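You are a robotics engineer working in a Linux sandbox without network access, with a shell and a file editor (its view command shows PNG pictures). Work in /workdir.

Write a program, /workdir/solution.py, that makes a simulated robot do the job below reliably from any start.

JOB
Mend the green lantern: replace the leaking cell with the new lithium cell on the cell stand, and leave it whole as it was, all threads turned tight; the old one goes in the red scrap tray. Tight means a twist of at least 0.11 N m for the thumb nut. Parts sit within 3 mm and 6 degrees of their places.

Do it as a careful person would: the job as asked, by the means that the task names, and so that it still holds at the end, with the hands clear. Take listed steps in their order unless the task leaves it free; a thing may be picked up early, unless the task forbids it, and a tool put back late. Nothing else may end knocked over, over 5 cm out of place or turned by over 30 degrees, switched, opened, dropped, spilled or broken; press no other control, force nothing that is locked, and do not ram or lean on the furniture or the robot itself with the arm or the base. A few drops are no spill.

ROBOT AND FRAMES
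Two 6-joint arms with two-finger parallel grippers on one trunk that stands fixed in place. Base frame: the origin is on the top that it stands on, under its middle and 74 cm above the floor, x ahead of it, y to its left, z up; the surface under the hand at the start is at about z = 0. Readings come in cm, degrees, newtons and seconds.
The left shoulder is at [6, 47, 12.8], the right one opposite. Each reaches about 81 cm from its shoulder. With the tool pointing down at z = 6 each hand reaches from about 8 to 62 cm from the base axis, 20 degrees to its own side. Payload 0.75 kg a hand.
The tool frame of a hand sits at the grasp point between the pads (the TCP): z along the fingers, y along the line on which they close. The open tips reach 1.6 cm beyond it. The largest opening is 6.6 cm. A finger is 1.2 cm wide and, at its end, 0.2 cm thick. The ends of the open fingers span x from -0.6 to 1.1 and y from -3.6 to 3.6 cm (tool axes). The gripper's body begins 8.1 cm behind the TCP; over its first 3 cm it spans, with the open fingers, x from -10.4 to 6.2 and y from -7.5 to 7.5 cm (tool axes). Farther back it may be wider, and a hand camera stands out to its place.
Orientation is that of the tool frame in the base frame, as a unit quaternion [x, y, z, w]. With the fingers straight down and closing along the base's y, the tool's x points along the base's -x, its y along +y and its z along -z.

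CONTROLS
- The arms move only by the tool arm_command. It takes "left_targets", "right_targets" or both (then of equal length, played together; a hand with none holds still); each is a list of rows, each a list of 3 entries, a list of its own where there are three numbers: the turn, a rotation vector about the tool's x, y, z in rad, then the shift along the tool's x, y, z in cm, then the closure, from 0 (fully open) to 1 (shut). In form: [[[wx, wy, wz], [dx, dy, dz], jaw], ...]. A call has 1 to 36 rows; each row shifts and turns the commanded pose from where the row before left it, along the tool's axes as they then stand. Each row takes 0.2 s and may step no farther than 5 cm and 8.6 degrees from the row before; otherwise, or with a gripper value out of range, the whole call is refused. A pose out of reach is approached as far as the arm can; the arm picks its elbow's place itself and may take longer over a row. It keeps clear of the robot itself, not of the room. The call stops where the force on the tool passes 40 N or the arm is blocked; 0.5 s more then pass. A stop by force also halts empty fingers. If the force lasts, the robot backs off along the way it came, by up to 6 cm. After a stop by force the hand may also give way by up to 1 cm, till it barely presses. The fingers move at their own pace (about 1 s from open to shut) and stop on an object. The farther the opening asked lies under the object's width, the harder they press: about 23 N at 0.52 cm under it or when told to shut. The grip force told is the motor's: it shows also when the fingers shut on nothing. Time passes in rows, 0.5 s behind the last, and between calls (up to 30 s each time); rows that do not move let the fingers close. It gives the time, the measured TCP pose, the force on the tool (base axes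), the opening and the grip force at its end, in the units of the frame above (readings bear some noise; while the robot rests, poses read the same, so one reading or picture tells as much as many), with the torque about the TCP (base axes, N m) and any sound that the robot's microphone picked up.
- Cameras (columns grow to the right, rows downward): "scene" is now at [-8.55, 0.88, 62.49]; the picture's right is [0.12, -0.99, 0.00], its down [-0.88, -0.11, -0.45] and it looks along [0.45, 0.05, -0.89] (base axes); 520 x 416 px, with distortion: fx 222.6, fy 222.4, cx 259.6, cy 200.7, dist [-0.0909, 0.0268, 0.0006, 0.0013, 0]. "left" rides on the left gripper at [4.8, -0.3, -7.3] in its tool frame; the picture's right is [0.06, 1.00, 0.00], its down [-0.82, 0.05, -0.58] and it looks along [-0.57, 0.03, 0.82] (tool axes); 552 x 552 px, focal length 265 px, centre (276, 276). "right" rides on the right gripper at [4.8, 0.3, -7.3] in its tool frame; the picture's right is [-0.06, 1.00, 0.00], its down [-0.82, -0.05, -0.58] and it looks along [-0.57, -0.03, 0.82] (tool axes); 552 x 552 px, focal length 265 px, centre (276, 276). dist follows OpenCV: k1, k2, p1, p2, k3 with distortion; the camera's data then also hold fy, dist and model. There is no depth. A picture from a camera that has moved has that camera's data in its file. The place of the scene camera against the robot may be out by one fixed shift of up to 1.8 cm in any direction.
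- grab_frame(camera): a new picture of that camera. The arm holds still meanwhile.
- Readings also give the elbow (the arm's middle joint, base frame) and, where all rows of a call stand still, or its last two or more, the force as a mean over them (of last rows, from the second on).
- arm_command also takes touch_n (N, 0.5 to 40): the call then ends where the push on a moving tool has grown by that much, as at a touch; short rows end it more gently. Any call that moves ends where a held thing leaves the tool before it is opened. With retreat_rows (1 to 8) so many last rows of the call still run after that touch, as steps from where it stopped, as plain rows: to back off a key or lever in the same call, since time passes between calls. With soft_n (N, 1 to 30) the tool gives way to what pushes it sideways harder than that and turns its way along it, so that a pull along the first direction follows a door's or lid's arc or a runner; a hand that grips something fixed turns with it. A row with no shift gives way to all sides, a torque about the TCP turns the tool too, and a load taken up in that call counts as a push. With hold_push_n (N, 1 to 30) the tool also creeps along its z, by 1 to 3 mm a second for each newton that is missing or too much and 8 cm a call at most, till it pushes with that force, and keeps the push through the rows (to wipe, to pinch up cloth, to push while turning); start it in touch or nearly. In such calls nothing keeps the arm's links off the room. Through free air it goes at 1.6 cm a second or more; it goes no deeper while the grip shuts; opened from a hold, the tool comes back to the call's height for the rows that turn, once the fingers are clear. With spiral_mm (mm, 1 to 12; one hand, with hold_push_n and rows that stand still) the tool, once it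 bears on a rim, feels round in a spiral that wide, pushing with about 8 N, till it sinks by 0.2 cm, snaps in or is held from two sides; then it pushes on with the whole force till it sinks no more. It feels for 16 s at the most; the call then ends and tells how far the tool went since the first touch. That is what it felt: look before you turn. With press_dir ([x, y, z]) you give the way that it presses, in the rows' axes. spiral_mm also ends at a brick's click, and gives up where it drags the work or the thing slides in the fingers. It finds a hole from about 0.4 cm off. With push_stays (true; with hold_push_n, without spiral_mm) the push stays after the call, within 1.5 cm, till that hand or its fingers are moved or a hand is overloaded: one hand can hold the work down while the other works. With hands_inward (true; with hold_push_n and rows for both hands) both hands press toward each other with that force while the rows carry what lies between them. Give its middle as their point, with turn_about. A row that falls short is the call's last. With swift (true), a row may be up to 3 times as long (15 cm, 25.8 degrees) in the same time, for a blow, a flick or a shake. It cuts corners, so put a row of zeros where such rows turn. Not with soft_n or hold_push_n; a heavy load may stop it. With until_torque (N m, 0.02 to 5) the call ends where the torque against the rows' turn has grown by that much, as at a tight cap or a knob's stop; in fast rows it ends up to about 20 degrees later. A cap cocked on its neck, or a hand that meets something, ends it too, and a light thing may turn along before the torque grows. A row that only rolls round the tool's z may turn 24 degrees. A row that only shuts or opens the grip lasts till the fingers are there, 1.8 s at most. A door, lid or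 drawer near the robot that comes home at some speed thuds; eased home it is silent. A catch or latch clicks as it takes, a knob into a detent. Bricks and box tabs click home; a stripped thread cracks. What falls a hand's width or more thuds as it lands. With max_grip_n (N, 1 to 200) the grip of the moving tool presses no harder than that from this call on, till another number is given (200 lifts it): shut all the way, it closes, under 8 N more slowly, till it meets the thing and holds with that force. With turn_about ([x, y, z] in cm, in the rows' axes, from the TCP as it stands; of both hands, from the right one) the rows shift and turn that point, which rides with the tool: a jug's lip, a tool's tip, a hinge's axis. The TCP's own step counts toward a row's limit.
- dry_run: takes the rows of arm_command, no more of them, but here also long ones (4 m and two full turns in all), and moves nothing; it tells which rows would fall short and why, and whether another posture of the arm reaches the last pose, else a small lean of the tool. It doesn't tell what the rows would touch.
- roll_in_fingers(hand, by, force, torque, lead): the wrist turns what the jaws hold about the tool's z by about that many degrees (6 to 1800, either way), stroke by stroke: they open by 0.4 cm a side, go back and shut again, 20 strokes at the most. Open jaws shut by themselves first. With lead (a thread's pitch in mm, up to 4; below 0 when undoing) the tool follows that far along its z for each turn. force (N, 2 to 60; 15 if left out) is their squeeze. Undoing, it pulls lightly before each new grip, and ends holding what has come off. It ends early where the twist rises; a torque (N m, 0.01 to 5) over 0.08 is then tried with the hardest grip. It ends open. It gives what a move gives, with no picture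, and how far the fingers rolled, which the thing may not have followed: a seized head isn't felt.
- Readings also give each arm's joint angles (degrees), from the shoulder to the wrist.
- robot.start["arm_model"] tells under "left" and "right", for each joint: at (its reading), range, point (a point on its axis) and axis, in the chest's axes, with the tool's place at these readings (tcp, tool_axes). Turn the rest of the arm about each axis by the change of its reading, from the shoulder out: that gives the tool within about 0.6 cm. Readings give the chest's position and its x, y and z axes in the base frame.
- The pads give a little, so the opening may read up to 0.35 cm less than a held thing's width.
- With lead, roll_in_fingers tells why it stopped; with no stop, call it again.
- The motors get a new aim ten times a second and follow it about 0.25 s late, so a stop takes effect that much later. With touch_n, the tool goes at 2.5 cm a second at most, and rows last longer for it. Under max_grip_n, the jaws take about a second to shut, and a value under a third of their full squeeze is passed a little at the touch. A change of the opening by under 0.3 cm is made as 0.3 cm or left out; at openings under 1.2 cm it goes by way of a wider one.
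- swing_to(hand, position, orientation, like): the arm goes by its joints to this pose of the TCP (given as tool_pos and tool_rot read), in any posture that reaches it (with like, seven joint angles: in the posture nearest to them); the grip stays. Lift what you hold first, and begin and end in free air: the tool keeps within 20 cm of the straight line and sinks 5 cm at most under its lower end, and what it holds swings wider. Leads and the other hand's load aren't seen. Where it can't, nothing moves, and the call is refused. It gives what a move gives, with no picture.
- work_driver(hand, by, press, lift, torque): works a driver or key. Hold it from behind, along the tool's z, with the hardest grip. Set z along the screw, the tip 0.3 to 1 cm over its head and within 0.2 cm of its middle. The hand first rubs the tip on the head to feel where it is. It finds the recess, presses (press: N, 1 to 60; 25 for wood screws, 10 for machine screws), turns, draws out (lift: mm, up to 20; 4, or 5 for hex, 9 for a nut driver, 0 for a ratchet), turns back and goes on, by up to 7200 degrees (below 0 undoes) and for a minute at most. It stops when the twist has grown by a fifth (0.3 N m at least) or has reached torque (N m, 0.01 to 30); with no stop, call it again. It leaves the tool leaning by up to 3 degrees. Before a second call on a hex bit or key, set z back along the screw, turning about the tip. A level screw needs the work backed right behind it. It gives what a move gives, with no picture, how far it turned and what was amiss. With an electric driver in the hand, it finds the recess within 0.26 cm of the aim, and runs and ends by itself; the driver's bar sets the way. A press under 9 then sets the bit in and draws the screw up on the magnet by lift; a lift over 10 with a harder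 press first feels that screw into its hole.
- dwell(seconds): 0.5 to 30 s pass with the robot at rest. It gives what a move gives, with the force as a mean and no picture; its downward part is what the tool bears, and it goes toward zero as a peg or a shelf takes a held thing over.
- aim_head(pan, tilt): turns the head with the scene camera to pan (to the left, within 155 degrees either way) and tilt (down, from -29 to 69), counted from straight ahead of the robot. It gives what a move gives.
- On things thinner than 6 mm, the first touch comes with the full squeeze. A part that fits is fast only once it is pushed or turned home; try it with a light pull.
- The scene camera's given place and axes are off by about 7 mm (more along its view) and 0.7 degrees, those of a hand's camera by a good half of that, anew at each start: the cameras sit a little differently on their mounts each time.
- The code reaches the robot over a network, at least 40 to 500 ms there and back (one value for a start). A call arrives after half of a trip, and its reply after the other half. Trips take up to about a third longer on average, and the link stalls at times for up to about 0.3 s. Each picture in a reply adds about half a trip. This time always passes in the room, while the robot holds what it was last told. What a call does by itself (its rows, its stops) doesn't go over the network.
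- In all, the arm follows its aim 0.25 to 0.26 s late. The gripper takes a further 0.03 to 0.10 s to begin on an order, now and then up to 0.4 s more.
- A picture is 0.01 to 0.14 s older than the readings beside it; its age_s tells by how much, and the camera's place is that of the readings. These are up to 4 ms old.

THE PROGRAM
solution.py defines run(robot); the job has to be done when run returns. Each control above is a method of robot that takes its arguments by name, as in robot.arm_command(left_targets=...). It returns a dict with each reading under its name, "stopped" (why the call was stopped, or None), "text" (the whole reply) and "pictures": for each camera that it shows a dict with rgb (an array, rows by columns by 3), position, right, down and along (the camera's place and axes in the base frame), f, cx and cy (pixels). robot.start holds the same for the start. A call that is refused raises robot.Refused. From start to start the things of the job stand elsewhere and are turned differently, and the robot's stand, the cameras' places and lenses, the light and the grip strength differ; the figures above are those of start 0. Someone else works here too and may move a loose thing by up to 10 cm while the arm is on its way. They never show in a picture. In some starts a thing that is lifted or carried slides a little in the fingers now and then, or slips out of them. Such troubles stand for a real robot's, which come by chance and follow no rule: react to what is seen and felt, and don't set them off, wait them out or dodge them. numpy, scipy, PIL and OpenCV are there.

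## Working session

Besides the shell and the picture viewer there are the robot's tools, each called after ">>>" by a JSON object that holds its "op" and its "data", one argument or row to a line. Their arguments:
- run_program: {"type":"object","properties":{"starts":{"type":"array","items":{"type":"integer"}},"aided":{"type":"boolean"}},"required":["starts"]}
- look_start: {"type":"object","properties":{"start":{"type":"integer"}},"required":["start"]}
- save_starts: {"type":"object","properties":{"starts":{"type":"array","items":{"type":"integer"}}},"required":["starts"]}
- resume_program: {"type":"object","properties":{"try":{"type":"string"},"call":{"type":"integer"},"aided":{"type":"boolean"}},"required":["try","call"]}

Start 0 reads:
clock: 0.0
left_tool_pos: [27.49, 9.31, 28.25]
left_tool_rot: [0.0, 1.0, 0.006, -0.004]
left_ft_force: [0.4, 0.2, 0.2]
left_ft_torque: [-0.06, -0.01, -0.07]
left_grip_width: 6.61
left_grasp_force: 0.0
left_joint angles: [60.3, 18.1, 0.0, 54.9, 0.0, 107.8, 60.2]
left_elbow: [13.4, 34.01, 39.49]
right_tool_pos: [31.23, -16.82, 28.29]
right_tool_rot: [0.001, 1.0, -0.005, -0.004]
right_ft_force: [0.3, 0.2, 0.4]
right_ft_torque: [0.05, 0.01, -0.01]
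right_grip_width: 6.61
right_grasp_force: 0.1
right_joint angles: [50.1, 8.6, 0.0, 68.5, 0.0, 103.7, 50.2]
right_elbow: [12.61, -39.0, 41.59]
chest position: [-0.01, 0.01, 12.81]
chest axes: [[1.0, -0.0002, 0.0], [0.0002, 1.0, 0.0], [0.0, 0.0, 1.0]]
head pan, tilt: [6.8, 63.0]
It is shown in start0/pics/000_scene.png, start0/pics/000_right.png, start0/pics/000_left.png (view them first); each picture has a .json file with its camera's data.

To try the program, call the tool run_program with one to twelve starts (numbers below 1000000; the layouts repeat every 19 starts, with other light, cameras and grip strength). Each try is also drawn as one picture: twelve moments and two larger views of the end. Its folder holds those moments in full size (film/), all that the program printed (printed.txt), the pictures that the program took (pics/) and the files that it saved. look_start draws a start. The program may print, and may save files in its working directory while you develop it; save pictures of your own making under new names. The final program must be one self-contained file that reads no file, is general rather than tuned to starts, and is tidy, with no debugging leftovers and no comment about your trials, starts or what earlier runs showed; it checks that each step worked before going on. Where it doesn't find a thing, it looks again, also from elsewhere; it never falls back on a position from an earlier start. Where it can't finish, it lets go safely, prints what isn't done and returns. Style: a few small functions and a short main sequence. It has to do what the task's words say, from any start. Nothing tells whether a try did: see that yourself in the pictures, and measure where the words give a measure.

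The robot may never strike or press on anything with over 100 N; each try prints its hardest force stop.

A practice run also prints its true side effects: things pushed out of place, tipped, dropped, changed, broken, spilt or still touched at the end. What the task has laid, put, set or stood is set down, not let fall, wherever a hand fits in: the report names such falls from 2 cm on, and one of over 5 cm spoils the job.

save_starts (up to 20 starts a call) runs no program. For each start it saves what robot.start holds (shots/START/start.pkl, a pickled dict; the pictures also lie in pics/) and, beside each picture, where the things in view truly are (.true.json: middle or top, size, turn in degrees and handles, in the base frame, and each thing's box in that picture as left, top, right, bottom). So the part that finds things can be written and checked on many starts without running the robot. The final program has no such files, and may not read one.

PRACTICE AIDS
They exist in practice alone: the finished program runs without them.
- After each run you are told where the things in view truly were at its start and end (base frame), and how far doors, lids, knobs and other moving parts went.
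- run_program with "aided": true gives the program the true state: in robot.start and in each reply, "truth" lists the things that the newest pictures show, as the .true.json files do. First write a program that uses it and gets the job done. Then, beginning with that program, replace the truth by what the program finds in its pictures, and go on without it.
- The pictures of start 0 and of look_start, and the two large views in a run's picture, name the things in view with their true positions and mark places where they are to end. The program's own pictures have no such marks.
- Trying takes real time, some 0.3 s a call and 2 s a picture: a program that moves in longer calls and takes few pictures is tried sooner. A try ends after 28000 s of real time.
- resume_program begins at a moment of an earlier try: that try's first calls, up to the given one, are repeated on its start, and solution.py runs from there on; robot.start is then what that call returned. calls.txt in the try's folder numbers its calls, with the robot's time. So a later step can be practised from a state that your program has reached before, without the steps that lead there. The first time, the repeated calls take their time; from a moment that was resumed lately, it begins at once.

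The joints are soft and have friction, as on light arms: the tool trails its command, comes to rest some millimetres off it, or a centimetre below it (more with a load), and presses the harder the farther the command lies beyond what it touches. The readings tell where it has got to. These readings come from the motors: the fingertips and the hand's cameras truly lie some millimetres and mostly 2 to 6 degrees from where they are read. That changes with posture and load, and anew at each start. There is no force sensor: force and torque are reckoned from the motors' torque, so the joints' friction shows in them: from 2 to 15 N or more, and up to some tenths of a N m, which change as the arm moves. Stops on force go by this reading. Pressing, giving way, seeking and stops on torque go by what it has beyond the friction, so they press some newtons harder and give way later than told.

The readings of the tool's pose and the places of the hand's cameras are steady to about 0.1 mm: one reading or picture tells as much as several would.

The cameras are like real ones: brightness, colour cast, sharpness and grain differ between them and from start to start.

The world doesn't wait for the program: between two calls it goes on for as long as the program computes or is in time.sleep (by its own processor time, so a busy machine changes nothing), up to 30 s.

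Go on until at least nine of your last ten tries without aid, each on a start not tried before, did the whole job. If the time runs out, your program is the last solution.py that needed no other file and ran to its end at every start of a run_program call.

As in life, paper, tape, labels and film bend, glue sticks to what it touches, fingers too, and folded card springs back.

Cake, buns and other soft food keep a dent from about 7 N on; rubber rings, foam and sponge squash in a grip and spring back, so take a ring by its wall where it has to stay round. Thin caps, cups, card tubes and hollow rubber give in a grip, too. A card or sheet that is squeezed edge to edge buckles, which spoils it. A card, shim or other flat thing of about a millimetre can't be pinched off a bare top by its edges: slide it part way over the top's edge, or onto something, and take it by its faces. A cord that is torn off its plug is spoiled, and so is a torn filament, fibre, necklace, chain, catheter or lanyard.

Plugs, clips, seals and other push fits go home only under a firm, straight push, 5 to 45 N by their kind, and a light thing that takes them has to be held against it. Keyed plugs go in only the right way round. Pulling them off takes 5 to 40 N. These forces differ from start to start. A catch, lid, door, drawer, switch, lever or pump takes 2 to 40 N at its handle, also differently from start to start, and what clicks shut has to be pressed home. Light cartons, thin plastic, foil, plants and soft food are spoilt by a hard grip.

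```bash
cd /workdir; ls -laR . | head -50; cat start0/pics/*.json; nproc; free -g; python3 -c "import cv2, numpy, scipy; print(cv2.__version__, numpy.__version__, scipy.__version__)"; pip list 2>/dev/null
```

```text
.:
total 16
drwxr-xr-x  4 agent agent 4096 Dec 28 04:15 .
drwxr-xr-x 22 root  root  4096 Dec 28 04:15 ..
drwxr-xr-x  2 agent agent 4096 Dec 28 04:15 pics
drwxr-xr-x  3 agent agent 4096 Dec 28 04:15 start0

./pics:
total 8
drwxr-xr-x 2 agent agent 4096 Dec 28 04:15 .
drwxr-xr-x 4 agent agent 4096 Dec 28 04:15 ..

./start0:
total 12
drwxr-xr-x 3 agent agent 4096 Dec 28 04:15 .
drwxr-xr-x 4 agent agent 4096 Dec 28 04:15 ..
drwxr-xr-x 2 agent agent 4096 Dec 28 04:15 pics

./start0/pics:
total 1060
drwxr-xr-x 2 agent agent   4096 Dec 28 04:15 .
drwxr-xr-x 3 agent agent   4096 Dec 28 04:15 ..
-rw-r--r-- 1 agent agent    193 Jan  1  1970 000_left.json
-rw-r--r-- 1 agent agent 371797 Jan  1  1970 000_left.png
-rw-r--r-- 1 agent agent    197 Jan  1  1970 000_right.json
-rw-r--r-- 1 agent agent 373030 Jan  1  1970 000_right.png
-rw-r--r-- 1 agent agent    270 Jan  1  1970 000_scene.json
-rw-r--r-- 1 agent agent 313887 Jan  1  1970 000_scene.png
{"position": [22.78, 8.99, 35.73], "right": [-0.0581, 0.9983, 0.0119], "down": [0.8199, 0.0409, 0.571], "along": [0.5696, 0.0429, -0.8209], "f": 264.7, "cx": 276.0, "cy": 276.0, "age_s": 0.031}{"position": [26.62, -16.38, 35.57], "right": [0.0623, 0.998, -0.0124], "down": [0.8209, -0.0442, 0.5692], "along": [0.5675, -0.0457, -0.8221], "f": 264.7, "cx": 276.0, "cy": 276.0, "age_s": 0.039}{"position": [-8.55, 0.88, 62.49], "right": [0.118, -0.993, 0.0], "down": [-0.8847, -0.1052, -0.4541], "along": [0.4509, 0.0536, -0.8909], "f": 222.6, "cx": 259.6, "cy": 200.7, "fy": 222.4, "dist": [-0.0909, 0.0268, 0.0006, 0.0013, 0], "model":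 "radial", "age_s": 0.017}2
               total        used        free      shared  buff/cache   available
Mem:               3           0           3           0           0           3
Swap:              0           0           0
4.12.0 2.3.5 1.16.1
```

View /workdir/start0/pics/000_scene.png

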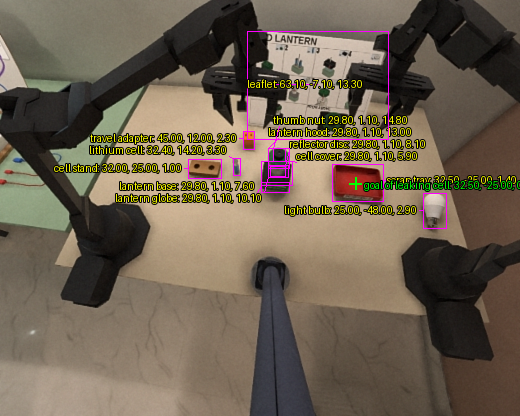

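View /workdir/start0/pics/000_right.png

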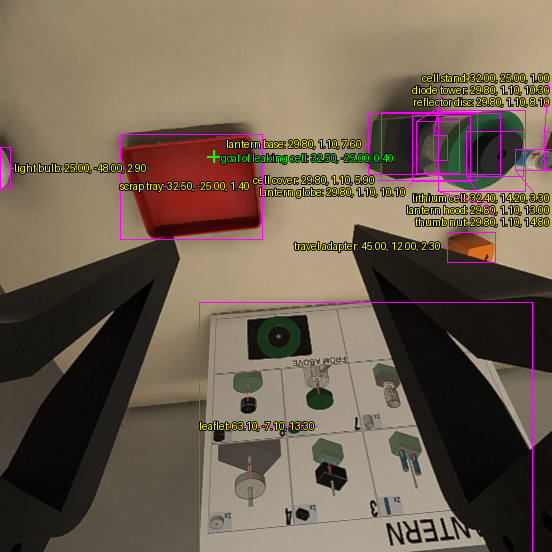

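View /workdir/start0/pics/000_left.png

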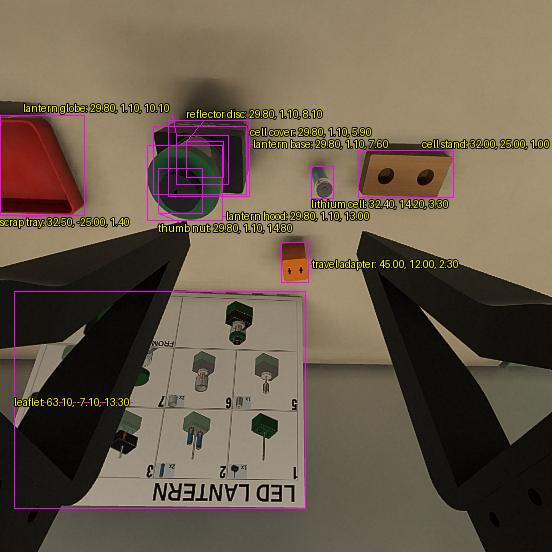

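>>> {"op": "save_starts", "data": {
  "starts": [0,1,2,3,4,5,6,7,8,9,10,11,12,13,14,15,16,17,18]
}}

```text
shots/0: start.pkl, pics/000_scene.true.json, pics/000_right.true.json, pics/000_left.true.json
shots/1: start.pkl, pics/000_scene.true.json, pics/000_right.true.json, pics/000_left.true.json
shots/2: start.pkl, pics/000_scene.true.json, pics/000_right.true.json, pics/000_left.true.json
shots/3: start.pkl, pics/000_scene.true.json, pics/000_right.true.json, pics/000_left.true.json
shots/4: start.pkl, pics/000_scene.true.json, pics/000_right.true.json, pics/000_left.true.json
shots/5: start.pkl, pics/000_scene.true.json, pics/000_right.true.json, pics/000_left.true.json
shots/6: start.pkl, pics/000_scene.true.json, pics/000_right.true.json, pics/000_left.true.json
shots/7: start.pkl, pics/000_scene.true.json, pics/000_right.true.json, pics/000_left.true.json
shots/8: start.pkl, pics/000_scene.true.json, pics/000_right.true.json, pics/000_left.true.json
shots/9: start.pkl, pics/000_scene.true.json, pics/000_right.true.json, pics/000_left.true.json
shots/10: start.pkl, pics/000_scene.true.json, pics/000_right.true.json, pics/000_left.true.json
shots/11: start.pkl, pics/000_scene.true.json, pics/000_right.true.json, pics/000_left.true.json
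shots/12: start.pkl, pics/000_scene.true.json, pics/000_right.true.json, pics/000_left.true.json
shots/13: start.pkl, pics/000_scene.true.json, pics/000_right.true.json, pics/000_left.true.json
shots/14: start.pkl, pics/000_scene.true.json, pics/000_right.true.json, pics/000_left.true.json
shots/15: start.pkl, pics/000_scene.true.json, pics/000_right.true.json, pics/000_left.true.json
shots/16: start.pkl, pics/000_scene.true.json, pics/000_right.true.json, pics/000_left.true.json
shots/17: start.pkl, pics/000_scene.true.json, pics/000_right.true.json, pics/000_left.true.json
shots/18: start.pkl, pics/000_scene.true.json, pics/000_right.true.json, pics/000_left.true.json
```

>>> {"op": "look_start", "data": {
  "start": 1
}}

```text
clock: 0.0
left_tool_pos: [34.1, 28.4, 28.43]
left_tool_rot: [0.0, 1.0, 0.003, -0.004]
left_ft_force: [0.1, -0.1, -0.2]
left_ft_torque: [0.03, 0.03, -0.01]
left_grip_width: 6.61
left_grasp_force: 0.1
left_joint angles: [33.5, -3.1, 0.0, 82.8, 0.0, 100.8, 33.5]
left_elbow: [9.59, 44.59, 43.1]
right_tool_pos: [28.56, -5.37, 28.2]
right_tool_rot: [0.0, 1.0, -0.006, -0.003]
right_ft_force: [0.6, 0.3, 0.0]
right_ft_torque: [0.01, -0.01, -0.02]
right_grip_width: 6.61
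right_grasp_force: 0.0
right_joint angles: [61.6, 30.7, 0.0, 34.5, 0.0, 115.6, 61.5]
right_elbow: [15.7, -28.99, 35.61]
chest position: [-0.0, 0.01, 12.8]
chest axes: [[1.0, -0.0002, 0.0], [0.0002, 1.0, 0.0], [0.0, 0.0, 1.0]]
head pan, tilt: [-0.2, 55.9]
pictures: runs/002_start1/pics/000_scene.png, runs/002_start1/pics/000_right.png, runs/002_start1/pics/000_left.png
```

```bash
cd /workdir; ls -R shots/0 runs; cat shots/0/pics/000_scene.true.json; echo; cat shots/0/pics/000_left.true.json; python3 -c "
import pickle
d=pickle.load(open('shots/0/start.pkl','rb'))
for k,v in d.items():
    if k=='pictures':
        for c,p in v.items(): print(c,{kk:(vv if kk!='rgb' else vv.shape) for kk,vv in p.items()})
    else: print(k,repr(v))
"
```

```text
runs:
002_start1

runs/002_start1:
pics

runs/002_start1/pics:
000_left.json
000_left.png
000_right.json
000_right.png
000_scene.json
000_scene.png

shots/0:
pics
start.pkl

shots/0/pics:
000_left.json
000_left.png
000_left.true.json
000_right.json
000_right.png
000_right.true.json
000_scene.json
000_scene.png
000_scene.true.json
{"time_s": 0.0, "things": [{"name": "lantern base", "centre": [29.8, 1.1, 7.6], "size": [8.4, 5.6, 15.2], "yaw": -91.0, "tilt": 0, "foot_top_z": [0.0, 15.2], "box": [261, 182, 289, 192]}, {"name": "lithium cell", "centre": [32.4, 14.2, 3.3], "size": [1.8, 1.8, 6.6], "yaw": -135.0, "tilt": 0, "foot_top_z": [0.0, 6.6], "box": [233, 158, 240, 175]}, {"name": "cell cover", "centre": [29.8, 1.1, 5.9], "size": [8.4, 5.6, 3.4], "yaw": -91.0, "tilt": 0, "foot_top_z": [4.2, 7.6], "box": [261, 161, 292, 185]}, {"name": "reflector disc", "centre": [29.8, 1.1, 8.1], "size": [4.5, 4.5, 1.0], "yaw": -91.0, "tilt": 0, "foot_top_z": [7.6, 8.6], "box": [270, 166, 285, 176]}, {"name": "diode tower", "centre": [29.8, 1.1,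 10.3], "size": [2.2, 2.2, 3.3], "yaw": -91.0, "tilt": 0, "foot_top_z": [8.6, 11.9]}, {"name": "lantern globe", "centre": [29.8, 1.1, 10.1], "size": [5.4, 5.3, 5.0], "yaw": -91.0, "tilt": 0, "foot_top_z": [7.6, 12.6], "box": [268, 165, 288, 177]}, {"name": "lantern hood", "centre": [29.8, 1.1, 13.0], "size": [5.8, 5.8, 2.0], "yaw": -91.0, "tilt": 0, "foot_top_z": [12.0, 14.0], "box": [268, 148, 289, 168]}, {"name": "thumb nut", "centre": [29.8, 1.1, 14.8], "size": [3.0, 3.0, 1.6], "yaw": -91.0, "tilt": 0, "foot_top_z": [14.0, 15.6], "box": [273, 148, 285, 161]}, {"name": "red scrap tray", "top": [32.5, -25.0, 0.4], "size": [14.0, 10.0], "yaw": -90.0}, {"name": "scrap tray", "centre": [32.5, -25.0, 1.4], "size": [15.0, 11.0, 2.8], "yaw": -90.0, "tilt": 0, "foot_top_z": [0.0, 2.8], "box": [332, 164, 383, 201]}, {"name": "travel adapter", "centre": [45.0, 12.0, 2.3], "size": [3.6, 4.0, 4.6], "yaw": -82.0, "tilt": 0, "foot_top_z": [0.0, 4.6], "box": [243, 131, 254, 149]}, {"name": "cell stand", "centre": [32.0, 25.0, 1.0], "size": [10.0, 5.0, 2.0], "yaw": -90.0, "tilt": 0, "foot_top_z": [0.0, 2.0], "box": [188, 159, 221, 178]}, {"name": "leaflet", "centre": [63.1, -7.1, 13.3], "size": [42.0, 19.3, 26.5], "yaw": -91.0, "tilt": 0, "foot_top_z": [0.0, 26.5], "box": [247, 31, 388, 139]}, {"name": "light bulb", "centre": [25.0, -48.0, 2.9], "size": [10.5, 5.8, 5.8], "yaw": -8.0, "tilt": 0, "foot_top_z": [0.0, 5.8], "box": [423, 193, 446, 228]}]}
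{"time_s": 0.0, "things": [{"name": "lantern base", "centre": [29.8, 1.1, 7.6], "size": [8.4, 5.6, 15.2], "yaw": -91.0, "tilt": 0, "foot_top_z": [0.0, 15.2], "box": [168, 120, 249, 196]}, {"name": "lithium cell", "centre": [32.4, 14.2, 3.3], "size": [1.8, 1.8, 6.6], "yaw": -135.0, "tilt": 0, "foot_top_z": [0.0, 6.6], "box": [311, 166, 333, 198]}, {"name": "cell cover", "centre": [29.8, 1.1, 5.9], "size": [8.4, 5.6, 3.4], "yaw": -91.0, "tilt": 0, "foot_top_z": [4.2, 7.6], "box": [153, 126, 246, 194]}, {"name": "reflector disc", "centre": [29.8, 1.1, 8.1], "size": [4.5, 4.5, 1.0], "yaw": -91.0, "tilt": 0, "foot_top_z": [7.6, 8.6], "box": [186, 141, 223, 177]}, {"name": "diode tower", "centre": [29.8, 1.1, 10.3], "size": [2.2, 2.2, 3.3], "yaw": -91.0, "tilt": 0, "foot_top_z": [8.6, 11.9]}, {"name": "lantern globe", "centre": [29.8, 1.1, 10.1], "size": [5.4, 5.3, 5.0], "yaw": -91.0, "tilt": 0, "foot_top_z": [7.6, 12.6], "box": [176, 135, 228, 184]}, {"name": "lantern hood", "centre": [29.8, 1.1, 13.0], "size": [5.8, 5.8, 2.0], "yaw": -91.0, "tilt": 0, "foot_top_z": [12.0, 14.0], "box": [147, 145, 222, 220]}, {"name": "thumb nut", "centre": [29.8, 1.1, 14.8], "size": [3.0, 3.0, 1.6], "yaw": -91.0, "tilt": 0, "foot_top_z": [14.0, 15.6], "box": [158, 168, 202, 213]}, {"name": "red scrap tray", "top": [32.5, -25.0, 0.4], "size": [14.0, 10.0], "yaw": -90.0}, {"name": "scrap tray", "centre": [32.5, -25.0, 1.4], "size": [15.0, 11.0, 2.8], "yaw": -90.0, "tilt": 0, "foot_top_z": [0.0, 2.8], "box": [0, 115, 84, 215]}, {"name": "travel adapter", "centre": [45.0, 12.0, 2.3], "size": [3.6, 4.0, 4.6], "yaw": -82.0, "tilt": 0, "foot_top_z": [0.0, 4.6], "box": [281, 242, 308, 282]}, {"name": "cell stand", "centre": [32.0, 25.0, 1.0], "size": [10.0, 5.0, 2.0], "yaw": -90.0, "tilt": 0, "foot_top_z":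 [0.0, 2.0], "box": [358, 150, 453, 197]}, {"name": "leaflet", "centre": [63.1, -7.1, 13.3], "size": [42.0, 19.3, 26.5], "yaw": -91.0, "tilt": 0, "foot_top_z": [0.0, 26.5], "box": [14, 291, 305, 508]}, {"name": "light bulb", "centre": [25.0, -48.0, 2.9], "size": [10.5, 5.8, 5.8], "yaw": -8.0, "tilt": 0, "foot_top_z": [0.0, 5.8]}]}stopped None
text 'clock: 0.0\nleft_tool_pos: [27.49, 9.31, 28.25]\nleft_tool_rot: [0.0, 1.0, 0.006, -0.004]\nleft_ft_force: [0.4, 0.2, 0.2]\nleft_ft_torque: [-0.06, -0.01, -0.07]\nleft_grip_width: 6.61\nleft_grasp_force: 0.0\nleft_joint angles: [60.3, 18.1, 0.0, 54.9, 0.0, 107.8, 60.2]\nleft_elbow: [13.4, 34.01, 39.49]\nright_tool_pos: [31.23, -16.82, 28.29]\nright_tool_rot: [0.001, 1.0, -0.005, -0.004]\nright_ft_force: [0.3, 0.2, 0.4]\nright_ft_torque: [0.05, 0.01, -0.01]\nright_grip_width: 6.61\nright_grasp_force: 0.1\nright_joint angles: [50.1, 8.6, 0.0, 68.5, 0.0, 103.7, 50.2]\nright_elbow: [12.61, -39.0, 41.59]\nchest position: [-0.01, 0.01, 12.81]\nchest axes: [[1.0, -0.0002, 0.0], [0.0002, 1.0, 0.0], [0.0, 0.0, 1.0]]\nhead pan, tilt: [6.8, 63.0]'
clock 0.0
left_tool_pos [27.49, 9.31, 28.25]
left_tool_rot [0.0, 1.0, 0.006, -0.004]
left_ft_force [0.4, 0.2, 0.2]
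left_ft_torque [-0.06, -0.01, -0.07]
left_grip_width 6.61
left_grasp_force 0.0
left_joint angles [60.3, 18.1, 0.0, 54.9, 0.0, 107.8, 60.2]
left_elbow [13.4, 34.01, 39.49]
right_tool_pos [31.23, -16.82, 28.29]
right_tool_rot [0.001, 1.0, -0.005, -0.004]
right_ft_force [0.3, 0.2, 0.4]
right_ft_torque [0.05, 0.01, -0.01]
right_grip_width 6.61
right_grasp_force 0.1
right_joint angles [50.1, 8.6, 0.0, 68.5, 0.0, 103.7, 50.2]
right_elbow [12.61, -39.0, 41.59]
chest position [-0.01, 0.01, 12.81]
chest axes [[1.0, -0.0002, 0.0], [0.0002, 1.0, 0.0], [0.0, 0.0, 1.0]]
head pan, tilt [6.8, 63.0]
scene {'position': array([-8.55,  0.88, 62.49]), 'right': array([ 0.118, -0.993,  0.   ]), 'down': array([-0.8847, -0.1052, -0.4541]), 'along': array([ 0.4509,  0.0536, -0.8909]), 'f': 222.6, 'cx': 259.6, 'cy': 200.7, 'fy': 222.4, 'dist': array([-0.0909,  0.0268,  0.0006,  0.0013,  0.    ]), 'model': 'radial', 'age_s': 0.017, 'rgb': (416, 520, 3)}
right {'position': array([ 26.62, -16.38,  35.57]), 'right': array([ 0.0623,  0.998 , -0.0124]), 'down': array([ 0.8209, -0.0442,  0.5692]), 'along': array([ 0.5675, -0.0457, -0.8221]), 'f': 264.7, 'cx': 276.0, 'cy': 276.0, 'age_s': 0.039, 'rgb': (552, 552, 3)}
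left {'position': array([22.78,  8.99, 35.73]), 'right': array([-0.0581,  0.9983,  0.0119]), 'down': array([0.8199, 0.0409, 0.571 ]), 'along': array([ 0.5696,  0.0429, -0.8209]), 'f': 264.7, 'cx': 276.0, 'cy': 276.0, 'age_s': 0.031, 'rgb': (552, 552, 3)}
arm_model {'left': {'at': [60.3, 18.07, 0.01, 54.94, 0.03, 107.8, 60.23], 'range': [[-175.0, 175.0], [-104.0, 70.0], [0.0, 0.0], [2.0, 178.0], [-175.0, 175.0], [-105.0, 126.0], [-175.0, 175.0]], 'point': [[6.0, 47.0, -4.8], [6.0, 47.0, 0.0], [6.0, 47.0, 0.0], [13.42, 34.0, 26.68], [22.89, 17.39, 32.52], [27.63, 9.08, 35.44], [27.55, 9.21, 24.97]], 'axis': [[0.0, 0.0, -1.0], [0.8686, 0.4955, 0.0], [0.0, 0.0, 0.0], [0.8686, 0.4955, 0.0], [-0.4739, 0.8307, -0.2922], [0.8687, 0.4954, -0.0005], [0.0074, -0.012, 0.9999]], 'slides': [False, False, False, False, False, False, False], 'tcp': [27.49, 9.32, 15.47], 'tool_axes': [[-1.0, 0.0004, 0.0066], [0.0005, 0.9999, 0.012], [-0.0066, 0.012, -0.9999]]}, 'right': {'at': [50.14, 8.58, 0.0, 68.55, -0.01, 103.7, 50.16], 'range': [[-175.0, 175.0], [-104.0, 70.0], [0.0, 0.0], [2.0, 178.0], [-175.0, 175.0], [-105.0, 126.0], [-175.0, 175.0]], 'point': [[6.0, -47.0, -4.8], [6.0, -47.0, 0.0], [6.0, -47.0, 0.0], [12.64, -39.04, 28.78], [25.14, -24.08, 33.23], [31.39, -16.6, 35.46], [31.29, -16.71, 24.99]], 'axis': [[0.0, 0.0, 1.0], [-0.7676, 0.6409, 0.0], [0.0, 0.0, 0.0], [-0.7676, 0.6409, 0.0], [0.6248, 0.7483, 0.2227], [-0.7676, 0.641, -0.0002], [-0.0092, -0.0113, -0.9999]], 'slides': [False, False, False, False, False, False, False], 'tcp': [31.21, -16.82, 15.49], 'tool_axes': [[-1.0, 0.0013, 0.0084], [0.0012, 0.9999, -0.0113], [-0.0084, -0.0113, -0.9999]]}}
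```

View /workdir/runs/002_start1/pics/000_scene.png

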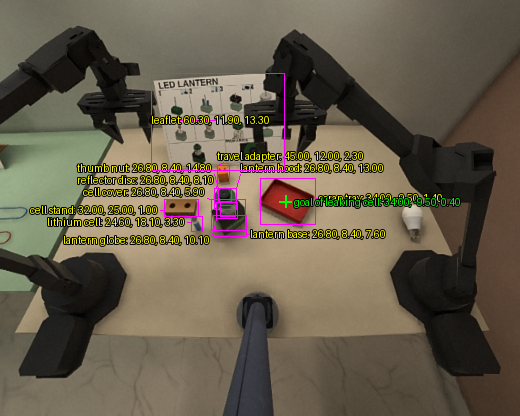

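```bash
cd /workdir; cat > tab.py <<'E'
import json,pickle,glob
for s in range(19):
    th={}
    for c in ['scene','left','right']:
        for t in json.load(open(f'shots/{s}/pics/000_{c}.true.json'))['things']:
            th.setdefault(t['name'],t)
    d=pickle.load(open(f'shots/{s}/start.pkl','rb'))
    print(s,'L',d['left_tool_pos'],'R',d['right_tool_pos'],d['head pan, tilt'], d['chest position'], d['arm_model']['left']['point'][1])
    for n,t in th.items():
        if n in('lantern base','lithium cell','scrap tray','cell stand','leaflet') or n not in ('cell cover','reflector disc','diode tower','lantern globe','lantern hood','thumb nut','red scrap tray'):
            print('    ',n,t.get('centre'),t['size'],t['yaw'])
E
python3 tab.py
python3 -c "
from PIL import Image
ims=[Image.open(f'shots/{s}/pics/000_scene.png').crop((100,20,480,280)) for s in range(19)]
W=Image.new('RGB',(380*4,260*5))
for i,m in enumerate(ims): W.paste(m,(380*(i%4),260*(i//4)))
W.save('pics/all_scene.png')
"
```

```text
0 L [27.49, 9.31, 28.25] R [31.23, -16.82, 28.29] [6.8, 63.0] [-0.01, 0.01, 12.81] [6.0, 47.0, 0.0]
     lantern base [29.8, 1.1, 7.6] [8.4, 5.6, 15.2] -91.0
     lithium cell [32.4, 14.2, 3.3] [1.8, 1.8, 6.6] -135.0
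     scrap tray [32.5, -25.0, 1.4] [15.0, 11.0, 2.8] -90.0
     travel adapter [45.0, 12.0, 2.3] [3.6, 4.0, 4.6] -82.0
     cell stand [32.0, 25.0, 1.0] [10.0, 5.0, 2.0] -90.0
     leaflet [63.1, -7.1, 13.3] [42.0, 19.3, 26.5] -91.0
     light bulb [25.0, -48.0, 2.9] [10.5, 5.8, 5.8] -8.0
1 L [34.1, 28.4, 28.43] R [28.56, -5.37, 28.2] [-0.2, 55.9] [-0.0, 0.01, 12.8] [6.0, 47.0, 0.0]
     lantern base [26.8, 8.4, 7.6] [8.4, 5.6, 15.2] -51.0
     lithium cell [24.6, 18.1, 3.3] [1.8, 1.8, 6.6] -48.0
     cell stand [32.0, 25.0, 1.0] [10.0, 5.0, 2.0] -90.0
     scrap tray [34.0, -9.5, 1.4] [15.0, 11.0, 2.8] 58.0
     travel adapter [45.0, 12.0, 2.3] [3.6, 4.0, 4.6] -82.0
     leaflet [60.3, 11.9, 13.3] [42.0, 19.3, 26.5] -86.0
2 L [27.28, 9.89, 28.26] R [32.78, -13.51, 28.27] [-14.2, 61.5] [0.01, 0.01, 12.8] [6.0, 47.0, 0.0]
     lantern base [32.6, 1.9, 7.6] [8.4, 5.6, 15.2] -78.0
     lithium cell [28.1, 12.1, 3.3] [1.8, 1.8, 6.6] -43.0
     scrap tray [32.5, -25.0, 1.4] [15.0, 11.0, 2.8] -90.0
     travel adapter [45.0, 12.0, 2.3] [3.6, 4.0, 4.6] -82.0
     cell stand [32.0, 25.0, 1.0] [10.0, 5.0, 2.0] -90.0
     leaflet [60.2, -3.1, 13.3] [42.0, 19.3, 26.5] -89.0
     light bulb [25.0, -48.0, 2.9] [10.5, 5.8, 5.8] -8.0
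3 L [31.01, 17.21, 28.38] R [28.16, -7.05, 28.19] [10.7, 64.3] [-0.0, -0.0, 12.8] [6.0, 47.0, 0.0]
     lantern base [20.2, 2.8, 7.6] [8.4, 5.6, 15.2] -38.0
     lithium cell [16.4, 14.7, 3.3] [1.8, 1.8, 6.6] -63.0
     cell stand [32.0, 20.0, 1.0] [10.0, 5.0, 2.0] -90.0
     scrap tray [39.3, -7.2, 1.4] [15.0, 11.0, 2.8] -171.0
     travel adapter [45.0, 7.0, 2.3] [3.6, 4.0, 4.6] -82.0
     leaflet [60.8, -0.7, 13.3] [42.0, 19.3, 26.5] -91.0
4 L [30.98, 17.16, 28.31] R [28.37, -6.27, 28.14] [-6.0, 55.6] [-0.02, -0.01, 12.82] [6.0, 47.0, 0.0]
     lantern base [31.5, 8.9, 7.6] [8.4, 5.6, 15.2] -136.0
     lithium cell [29.8, 16.8, 3.3] [1.8, 1.8, 6.6] -18.0
     cell stand [32.0, 25.0, 1.0] [10.0, 5.0, 2.0] -90.0
     travel adapter [45.0, 12.0, 2.3] [3.6, 4.0, 4.6] -82.0
     scrap tray [32.5, -25.0, 1.4] [15.0, 11.0, 2.8] -90.0
     leaflet [59.0, -5.3, 13.3] [42.0, 19.3, 26.5] -92.0
5 L [30.05, 47.04, 32.54] R [29.14, -30.13, 35.08] [-28.5, 62.3] [-0.01, 0.02, 12.8] [6.0, 47.0, 0.0]
     lantern base [26.3, -6.7, 7.6] [8.4, 5.6, 15.2] -95.0
     lithium cell [34.4, -13.9, 3.3] [1.8, 1.8, 6.6] 84.0
     scrap tray [32.5, -30.0, 1.4] [15.0, 11.0, 2.8] -90.0
     light bulb [25.0, -53.0, 2.9] [10.5, 5.8, 5.8] -8.0
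     cell stand [32.0, 20.0, 1.0] [10.0, 5.0, 2.0] -90.0
6 L [28.17, 31.04, 32.12] R [30.06, -47.0, 32.62] [14.4, 56.8] [-0.01, 0.01, 12.79] [6.0, 47.0, 0.0]
     lantern base [11.5, 18.7, 7.6] [8.4, 5.6, 15.2] -147.0
     lithium cell [31.0, 23.3, 3.3] [1.8, 1.8, 6.6] -91.0
     light bulb [25.0, -48.0, 2.9] [10.5, 5.8, 5.8] -8.0
     cell stand [29.4, 27.4, 1.0] [10.0, 5.0, 2.0] -125.0
     travel adapter [45.0, 12.0, 2.3] [3.6, 4.0, 4.6] -82.0
7 L [32.03, 15.28, 28.28] R [27.18, -10.25, 28.29] [-9.9, 68.8] [0.01, -0.01, 12.79] [6.0, 47.0, 0.0]
     lantern base [16.7, 0.4, 7.6] [8.4, 5.6, 15.2] -174.0
     lithium cell [38.0, 9.0, 3.3] [1.8, 1.8, 6.6] -138.0
     cell stand [32.0, 15.0, 1.0] [10.0, 5.0, 2.0] -90.0
     scrap tray [32.9, -15.6, 1.4] [15.0, 11.0, 2.8] 141.0
     travel adapter [45.0, 2.0, 2.3] [3.6, 4.0, 4.6] -82.0
     leaflet [60.1, -12.6, 13.3] [42.0, 19.3, 26.5] -91.0
8 L [28.29, 6.45, 28.24] R [31.94, -27.07, 28.44] [-6.1, 48.2] [-0.01, -0.0, 12.79] [6.0, 47.0, 0.0]
     lantern base [26.8, -6.0, 7.6] [8.4, 5.6, 15.2] -148.0
     lithium cell [46.1, 6.7, 3.3] [1.8, 1.8, 6.6] -128.0
     scrap tray [32.5, -25.0, 1.4] [15.0, 11.0, 2.8] -90.0
     travel adapter [45.0, 12.0, 2.3] [3.6, 4.0, 4.6] -82.0
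     cell stand [32.0, 25.0, 1.0] [10.0, 5.0, 2.0] -90.0
     light bulb [25.0, -48.0, 2.9] [10.5, 5.8, 5.8] -8.0
     leaflet [61.4, 3.5, 13.3] [42.0, 19.3, 26.5] -91.0
9 L [32.15, 14.99, 28.27] R [25.66, -13.56, 31.8] [-21.3, 48.6] [0.0, -0.0, 12.8] [6.0, 47.0, 0.0]
     lantern base [38.0, 0.8, 7.6] [8.4, 5.6, 15.2] -23.0
     lithium cell [25.7, 10.4, 3.3] [1.8, 1.8, 6.6] -54.0
     travel adapter [45.0, 17.0, 2.3] [3.6, 4.0, 4.6] -82.0
     cell stand [32.0, 30.0, 1.0] [10.0, 5.0, 2.0] -90.0
     scrap tray [32.5, -20.0, 1.4] [15.0, 11.0, 2.8] -90.0
     leaflet [59.5, 10.8, 13.3] [42.0, 19.3, 26.5] -88.0
     light bulb [25.0, -43.0, 2.9] [10.5, 5.8, 5.8] -8.0
10 L [28.61, 20.94, 28.36] R [30.05, -47.01, 32.61] [5.5, 59.0] [-0.02, -0.01, 12.81] [6.0, 47.0, 0.0]
     lantern base [35.9, 13.0, 7.6] [8.4, 5.6, 15.2] -105.0
     lithium cell [31.6, 21.4, 3.3] [1.8, 1.8, 6.6] -51.0
     cell stand [32.0, 30.0, 1.0] [10.0, 5.0, 2.0] -90.0
     light bulb [25.0, -43.0, 2.9] [10.5, 5.8, 5.8] -8.0
     travel adapter [45.0, 17.0, 2.3] [3.6, 4.0, 4.6] -82.0
     scrap tray [36.3, -0.5, 1.4] [15.0, 11.0, 2.8] 5.0
     leaflet [61.2, 1.7, 13.3] [42.0, 19.3, 26.5] -96.0
11 L [32.6, 14.04, 28.28] R [32.44, -14.41, 28.26] [-2.3, 50.1] [-0.02, -0.0, 12.8] [6.0, 47.0, 0.0]
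     lantern base [31.9, 3.2, 7.6] [8.4, 5.6, 15.2] -103.0
     lithium cell [19.8, 1.7, 3.3] [1.8, 1.8, 6.6] -132.0
     travel adapter [45.0, 12.0, 2.3] [3.6, 4.0, 4.6] -82.0
     scrap tray [32.5, -25.0, 1.4] [15.0, 11.0, 2.8] -90.0
     cell stand [32.0, 25.0, 1.0] [10.0, 5.0, 2.0] -90.0
     leaflet [58.9, 1.3, 13.3] [42.0, 19.3, 26.5] -91.0
     light bulb [25.0, -48.0, 2.9] [10.5, 5.8, 5.8] -8.0
12 L [30.69, 28.43, 33.89] R [30.05, -46.99, 32.61] [19.5, 54.0] [-0.01, -0.01, 12.81] [6.0, 47.0, 0.0]
     lantern base [17.3, 12.8, 7.6] [8.4, 5.6, 15.2] -78.0
     lithium cell [39.8, 10.1, 3.3] [1.8, 1.8, 6.6] -3.0
     light bulb [25.0, -43.0, 2.9] [10.5, 5.8, 5.8] -8.0
     cell stand [32.0, 30.0, 1.0] [10.0, 5.0, 2.0] -90.0
     travel adapter [45.0, 17.0, 2.3] [3.6, 4.0, 4.6] -82.0
     scrap tray [32.7, -1.5, 1.4] [15.0, 11.0, 2.8] -173.0
13 L [27.03, 10.68, 28.35] R [26.94, -10.86, 28.28] [-8.7, 55.6] [-0.01, 0.01, 12.8] [6.0, 47.0, 0.0]
     lantern base [30.8, 2.8, 7.6] [8.4, 5.6, 15.2] -128.0
     lithium cell [44.8, -4.2, 3.3] [1.8, 1.8, 6.6] 69.0
     cell stand [32.0, 20.0, 1.0] [10.0, 5.0, 2.0] -90.0
     travel adapter [45.0, 7.0, 2.3] [3.6, 4.0, 4.6] -82.0
     scrap tray [32.5, -30.0, 1.4] [15.0, 11.0, 2.8] -90.0
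     leaflet [61.1, -1.0, 13.3] [42.0, 19.3, 26.5] -84.0
14 L [30.84, 17.49, 31.29] R [28.51, -5.4, 28.15] [-11.0, 58.6] [0.0, -0.01, 12.81] [6.0, 47.0, 0.0]
     lantern base [35.7, 7.1, 7.6] [8.4, 5.6, 15.2] -67.0
     lithium cell [17.3, 1.6, 3.3] [1.8, 1.8, 6.6] 140.0
     scrap tray [40.0, -7.7, 1.4] [15.0, 11.0, 2.8] 14.0
     cell stand [32.0, 20.0, 1.0] [10.0, 5.0, 2.0] -90.0
     travel adapter [45.0, 7.0, 2.3] [3.6, 4.0, 4.6] -82.0
     leaflet [60.9, 3.3, 13.3] [42.0, 19.3, 26.5] -87.0
15 L [28.49, 5.8, 28.22] R [31.25, -16.72, 31.82] [-9.4, 49.1] [-0.0, -0.02, 12.81] [6.0, 47.0, 0.0]
     lantern base [30.8, 0.0, 7.6] [8.4, 5.6, 15.2] -109.0
     lithium cell [19.9, 0.9, 3.3] [1.8, 1.8, 6.6] -175.0
     travel adapter [40.0, 2.0, 2.3] [3.6, 4.0, 4.6] -82.0
     cell stand [27.0, 15.0, 1.0] [10.0, 5.0, 2.0] -90.0
     leaflet [54.8, -13.1, 13.3] [42.0, 19.3, 26.5] -90.0
     scrap tray [27.5, -35.0, 1.4] [15.0, 11.0, 2.8] -90.0
16 L [32.14, 26.8, 28.44] R [28.75, -4.19, 28.16] [-0.8, 59.9] [0.0, 0.02, 12.8] [6.0, 47.0, 0.0]
     lantern base [43.6, 20.2, 7.6] [8.4, 5.6, 15.2] -57.0
     lithium cell [22.8, 3.9, 3.3] [1.8, 1.8, 6.6] -50.0
     scrap tray [31.8, -13.3, 1.4] [15.0, 11.0, 2.8] -139.0
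     cell stand [32.0, 15.0, 1.0] [10.0, 5.0, 2.0] -90.0
     travel adapter [45.0, 2.0, 2.3] [3.6, 4.0, 4.6] -82.0
     leaflet [61.1, -14.9, 13.3] [42.0, 19.3, 26.5] -94.0
17 L [27.25, 41.86, 31.41] R [30.03, -47.01, 32.67] [25.7, 65.5] [-0.0, 0.0, 12.79] [6.0, 47.0, 0.0]
     lantern base [16.0, 15.0, 7.6] [8.4, 5.6, 15.2] -48.0
     lithium cell [38.8, 9.2, 3.3] [1.8, 1.8, 6.6] -141.0
     light bulb [25.0, -58.0, 2.9] [10.5, 5.8, 5.8] -8.0
     cell stand [32.0, 15.0, 1.0] [10.0, 5.0, 2.0] -90.0
18 L [28.54, 5.63, 28.26] R [32.05, -26.99, 28.45] [-22.9, 43.7] [0.01, 0.01, 12.8] [6.0, 47.0, 0.0]
     lantern base [42.3, -8.7, 7.6] [8.4, 5.6, 15.2] -20.0
     lithium cell [32.0, 4.7, 3.3] [1.8, 1.8, 6.6] -142.0
     scrap tray [32.5, -30.0, 1.4] [15.0, 11.0, 2.8] -90.0
     travel adapter [45.0, 7.0, 2.3] [3.6, 4.0, 4.6] -82.0
     cell stand [32.0, 20.0, 1.0] [10.0, 5.0, 2.0] -90.0
     light bulb [25.0, -53.0, 2.9] [10.5, 5.8, 5.8] -8.0
     leaflet [62.4, 3.3, 13.3] [42.0, 19.3, 26.5] -92.0
```

View /workdir/pics/all_scene.png

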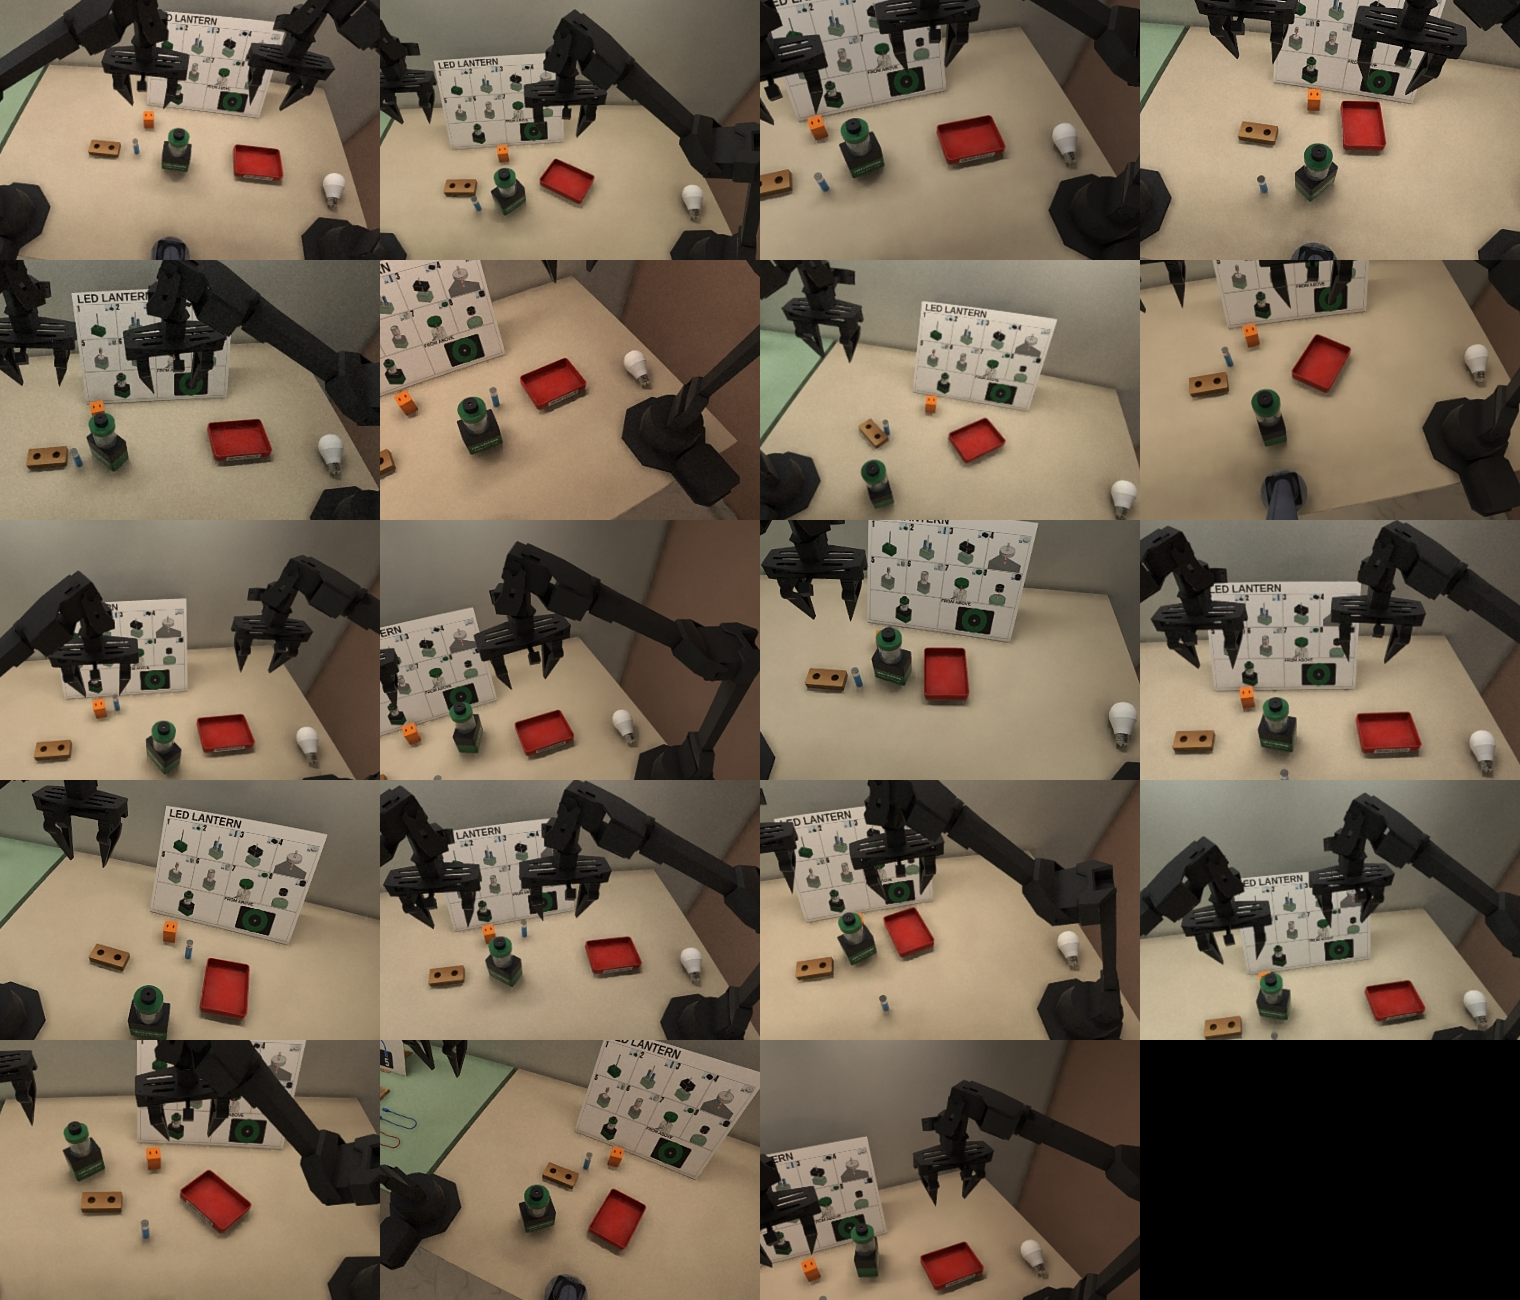

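```bash
mkdir -p /workdir/dev; cd /workdir; cat > dev/lib0.py <<'E'
import numpy as np, cv2, pickle, time
from scipy.spatial.transform import Rotation as Rot
DOWN = np.diag([-1.0, 1.0, -1.0])
def rz(d): return Rot.from_euler('z', d, degrees=True).as_matrix()
def ry(d): return Rot.from_euler('y', d, degrees=True).as_matrix()
def rx(d): return Rot.from_euler('x', d, degrees=True).as_matrix()
class Arm:
    def __init__(s, robot, side):
        s.robot, s.side = robot, side
        s.take(robot.start)
        s.cp, s.cR = s.p.copy(), s.R.copy()
        s.jaw = 0.0 if s.width > 6.4 else 1.0
    def take(s, r):
        s.r = r
        s.p = np.array(r[s.side + '_tool_pos'], float)
        s.R = Rot.from_quat(r[s.side + '_tool_rot']).as_matrix()
        s.width = r[s.side + '_grip_width']
        s.f = np.array(r[s.side + '_ft_force'])
        s.q = r[s.side + '_joint angles']
    def rows(s, p, R, step=3.0, turn=7.0, jaw=None):
        jaw = s.jaw if jaw is None else jaw
        rv = Rot.from_matrix(s.cR.T @ R).as_rotvec()
        n = int(max(1, np.ceil(np.linalg.norm(p - s.cp) / step), np.ceil(np.degrees(np.linalg.norm(rv)) / turn)))
        out, cur = [], s.cR
        for i in range(n):
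            out.append([(rv / n).tolist(), (cur.T @ (p - s.cp) / n).tolist(), jaw])
            cur = cur @ Rot.from_rotvec(rv / n).as_matrix()
        return out
    def go(s, p=None, R=None, jaw=None, step=3.0, turn=7.0, **kw):
        p = s.cp if p is None else np.array(p, float); R = s.cR if R is None else R
        if jaw is not None: s.jaw = jaw
        rows = s.rows(p, R, step, turn)
        for i in range(0, len(rows), 36):
            r = s.robot.arm_command(**{s.side + '_targets': rows[i:i + 36]}, **kw)
            s.take(r)
        s.cp, s.cR = p, R
        print(s.side, 'cmd', np.round(p, 2), 'err', np.round(s.p - p, 2), 'rot', np.round(np.degrees(Rot.from_matrix(s.R @ R.T).as_rotvec()), 1), 'F', s.f, 'w', s.width, 'stop', r['stopped'], 'pics', list(r['pictures']), 'q', s.q)
        return r
E
cat > dev/e1.py <<'E'
def run(robot):
    print([m for m in dir(robot) if not m.startswith('_')])
    L, R = Arm(robot, 'left'), Arm(robot, 'right')
    r = R.go([28, -35, 30])
    print(r['text']); print(r.keys())
    for y in (5, -7, -17):
        r = L.go([47, y, 24], ry(-35) @ DOWN)
        robot.grab_frame(camera='left')
        r = L.go([45, y, 15], ry(-35) @ DOWN)
        r = robot.grab_frame(camera='left')
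        L.go([45, y, 24], ry(-35) @ DOWN)
    print(r['text']); print(r.keys()); print(r.get('truth'))
    L.go([25, 12, 28], DOWN)
    r = L.go([30, 1, 19], DOWN)
    robot.grab_frame(camera='left')
    r = L.go([25, 1, 22], DOWN)
    robot.grab_frame(camera='left')
E
cat dev/lib0.py dev/e1.py > solution.py
```

```text
(no output)
```

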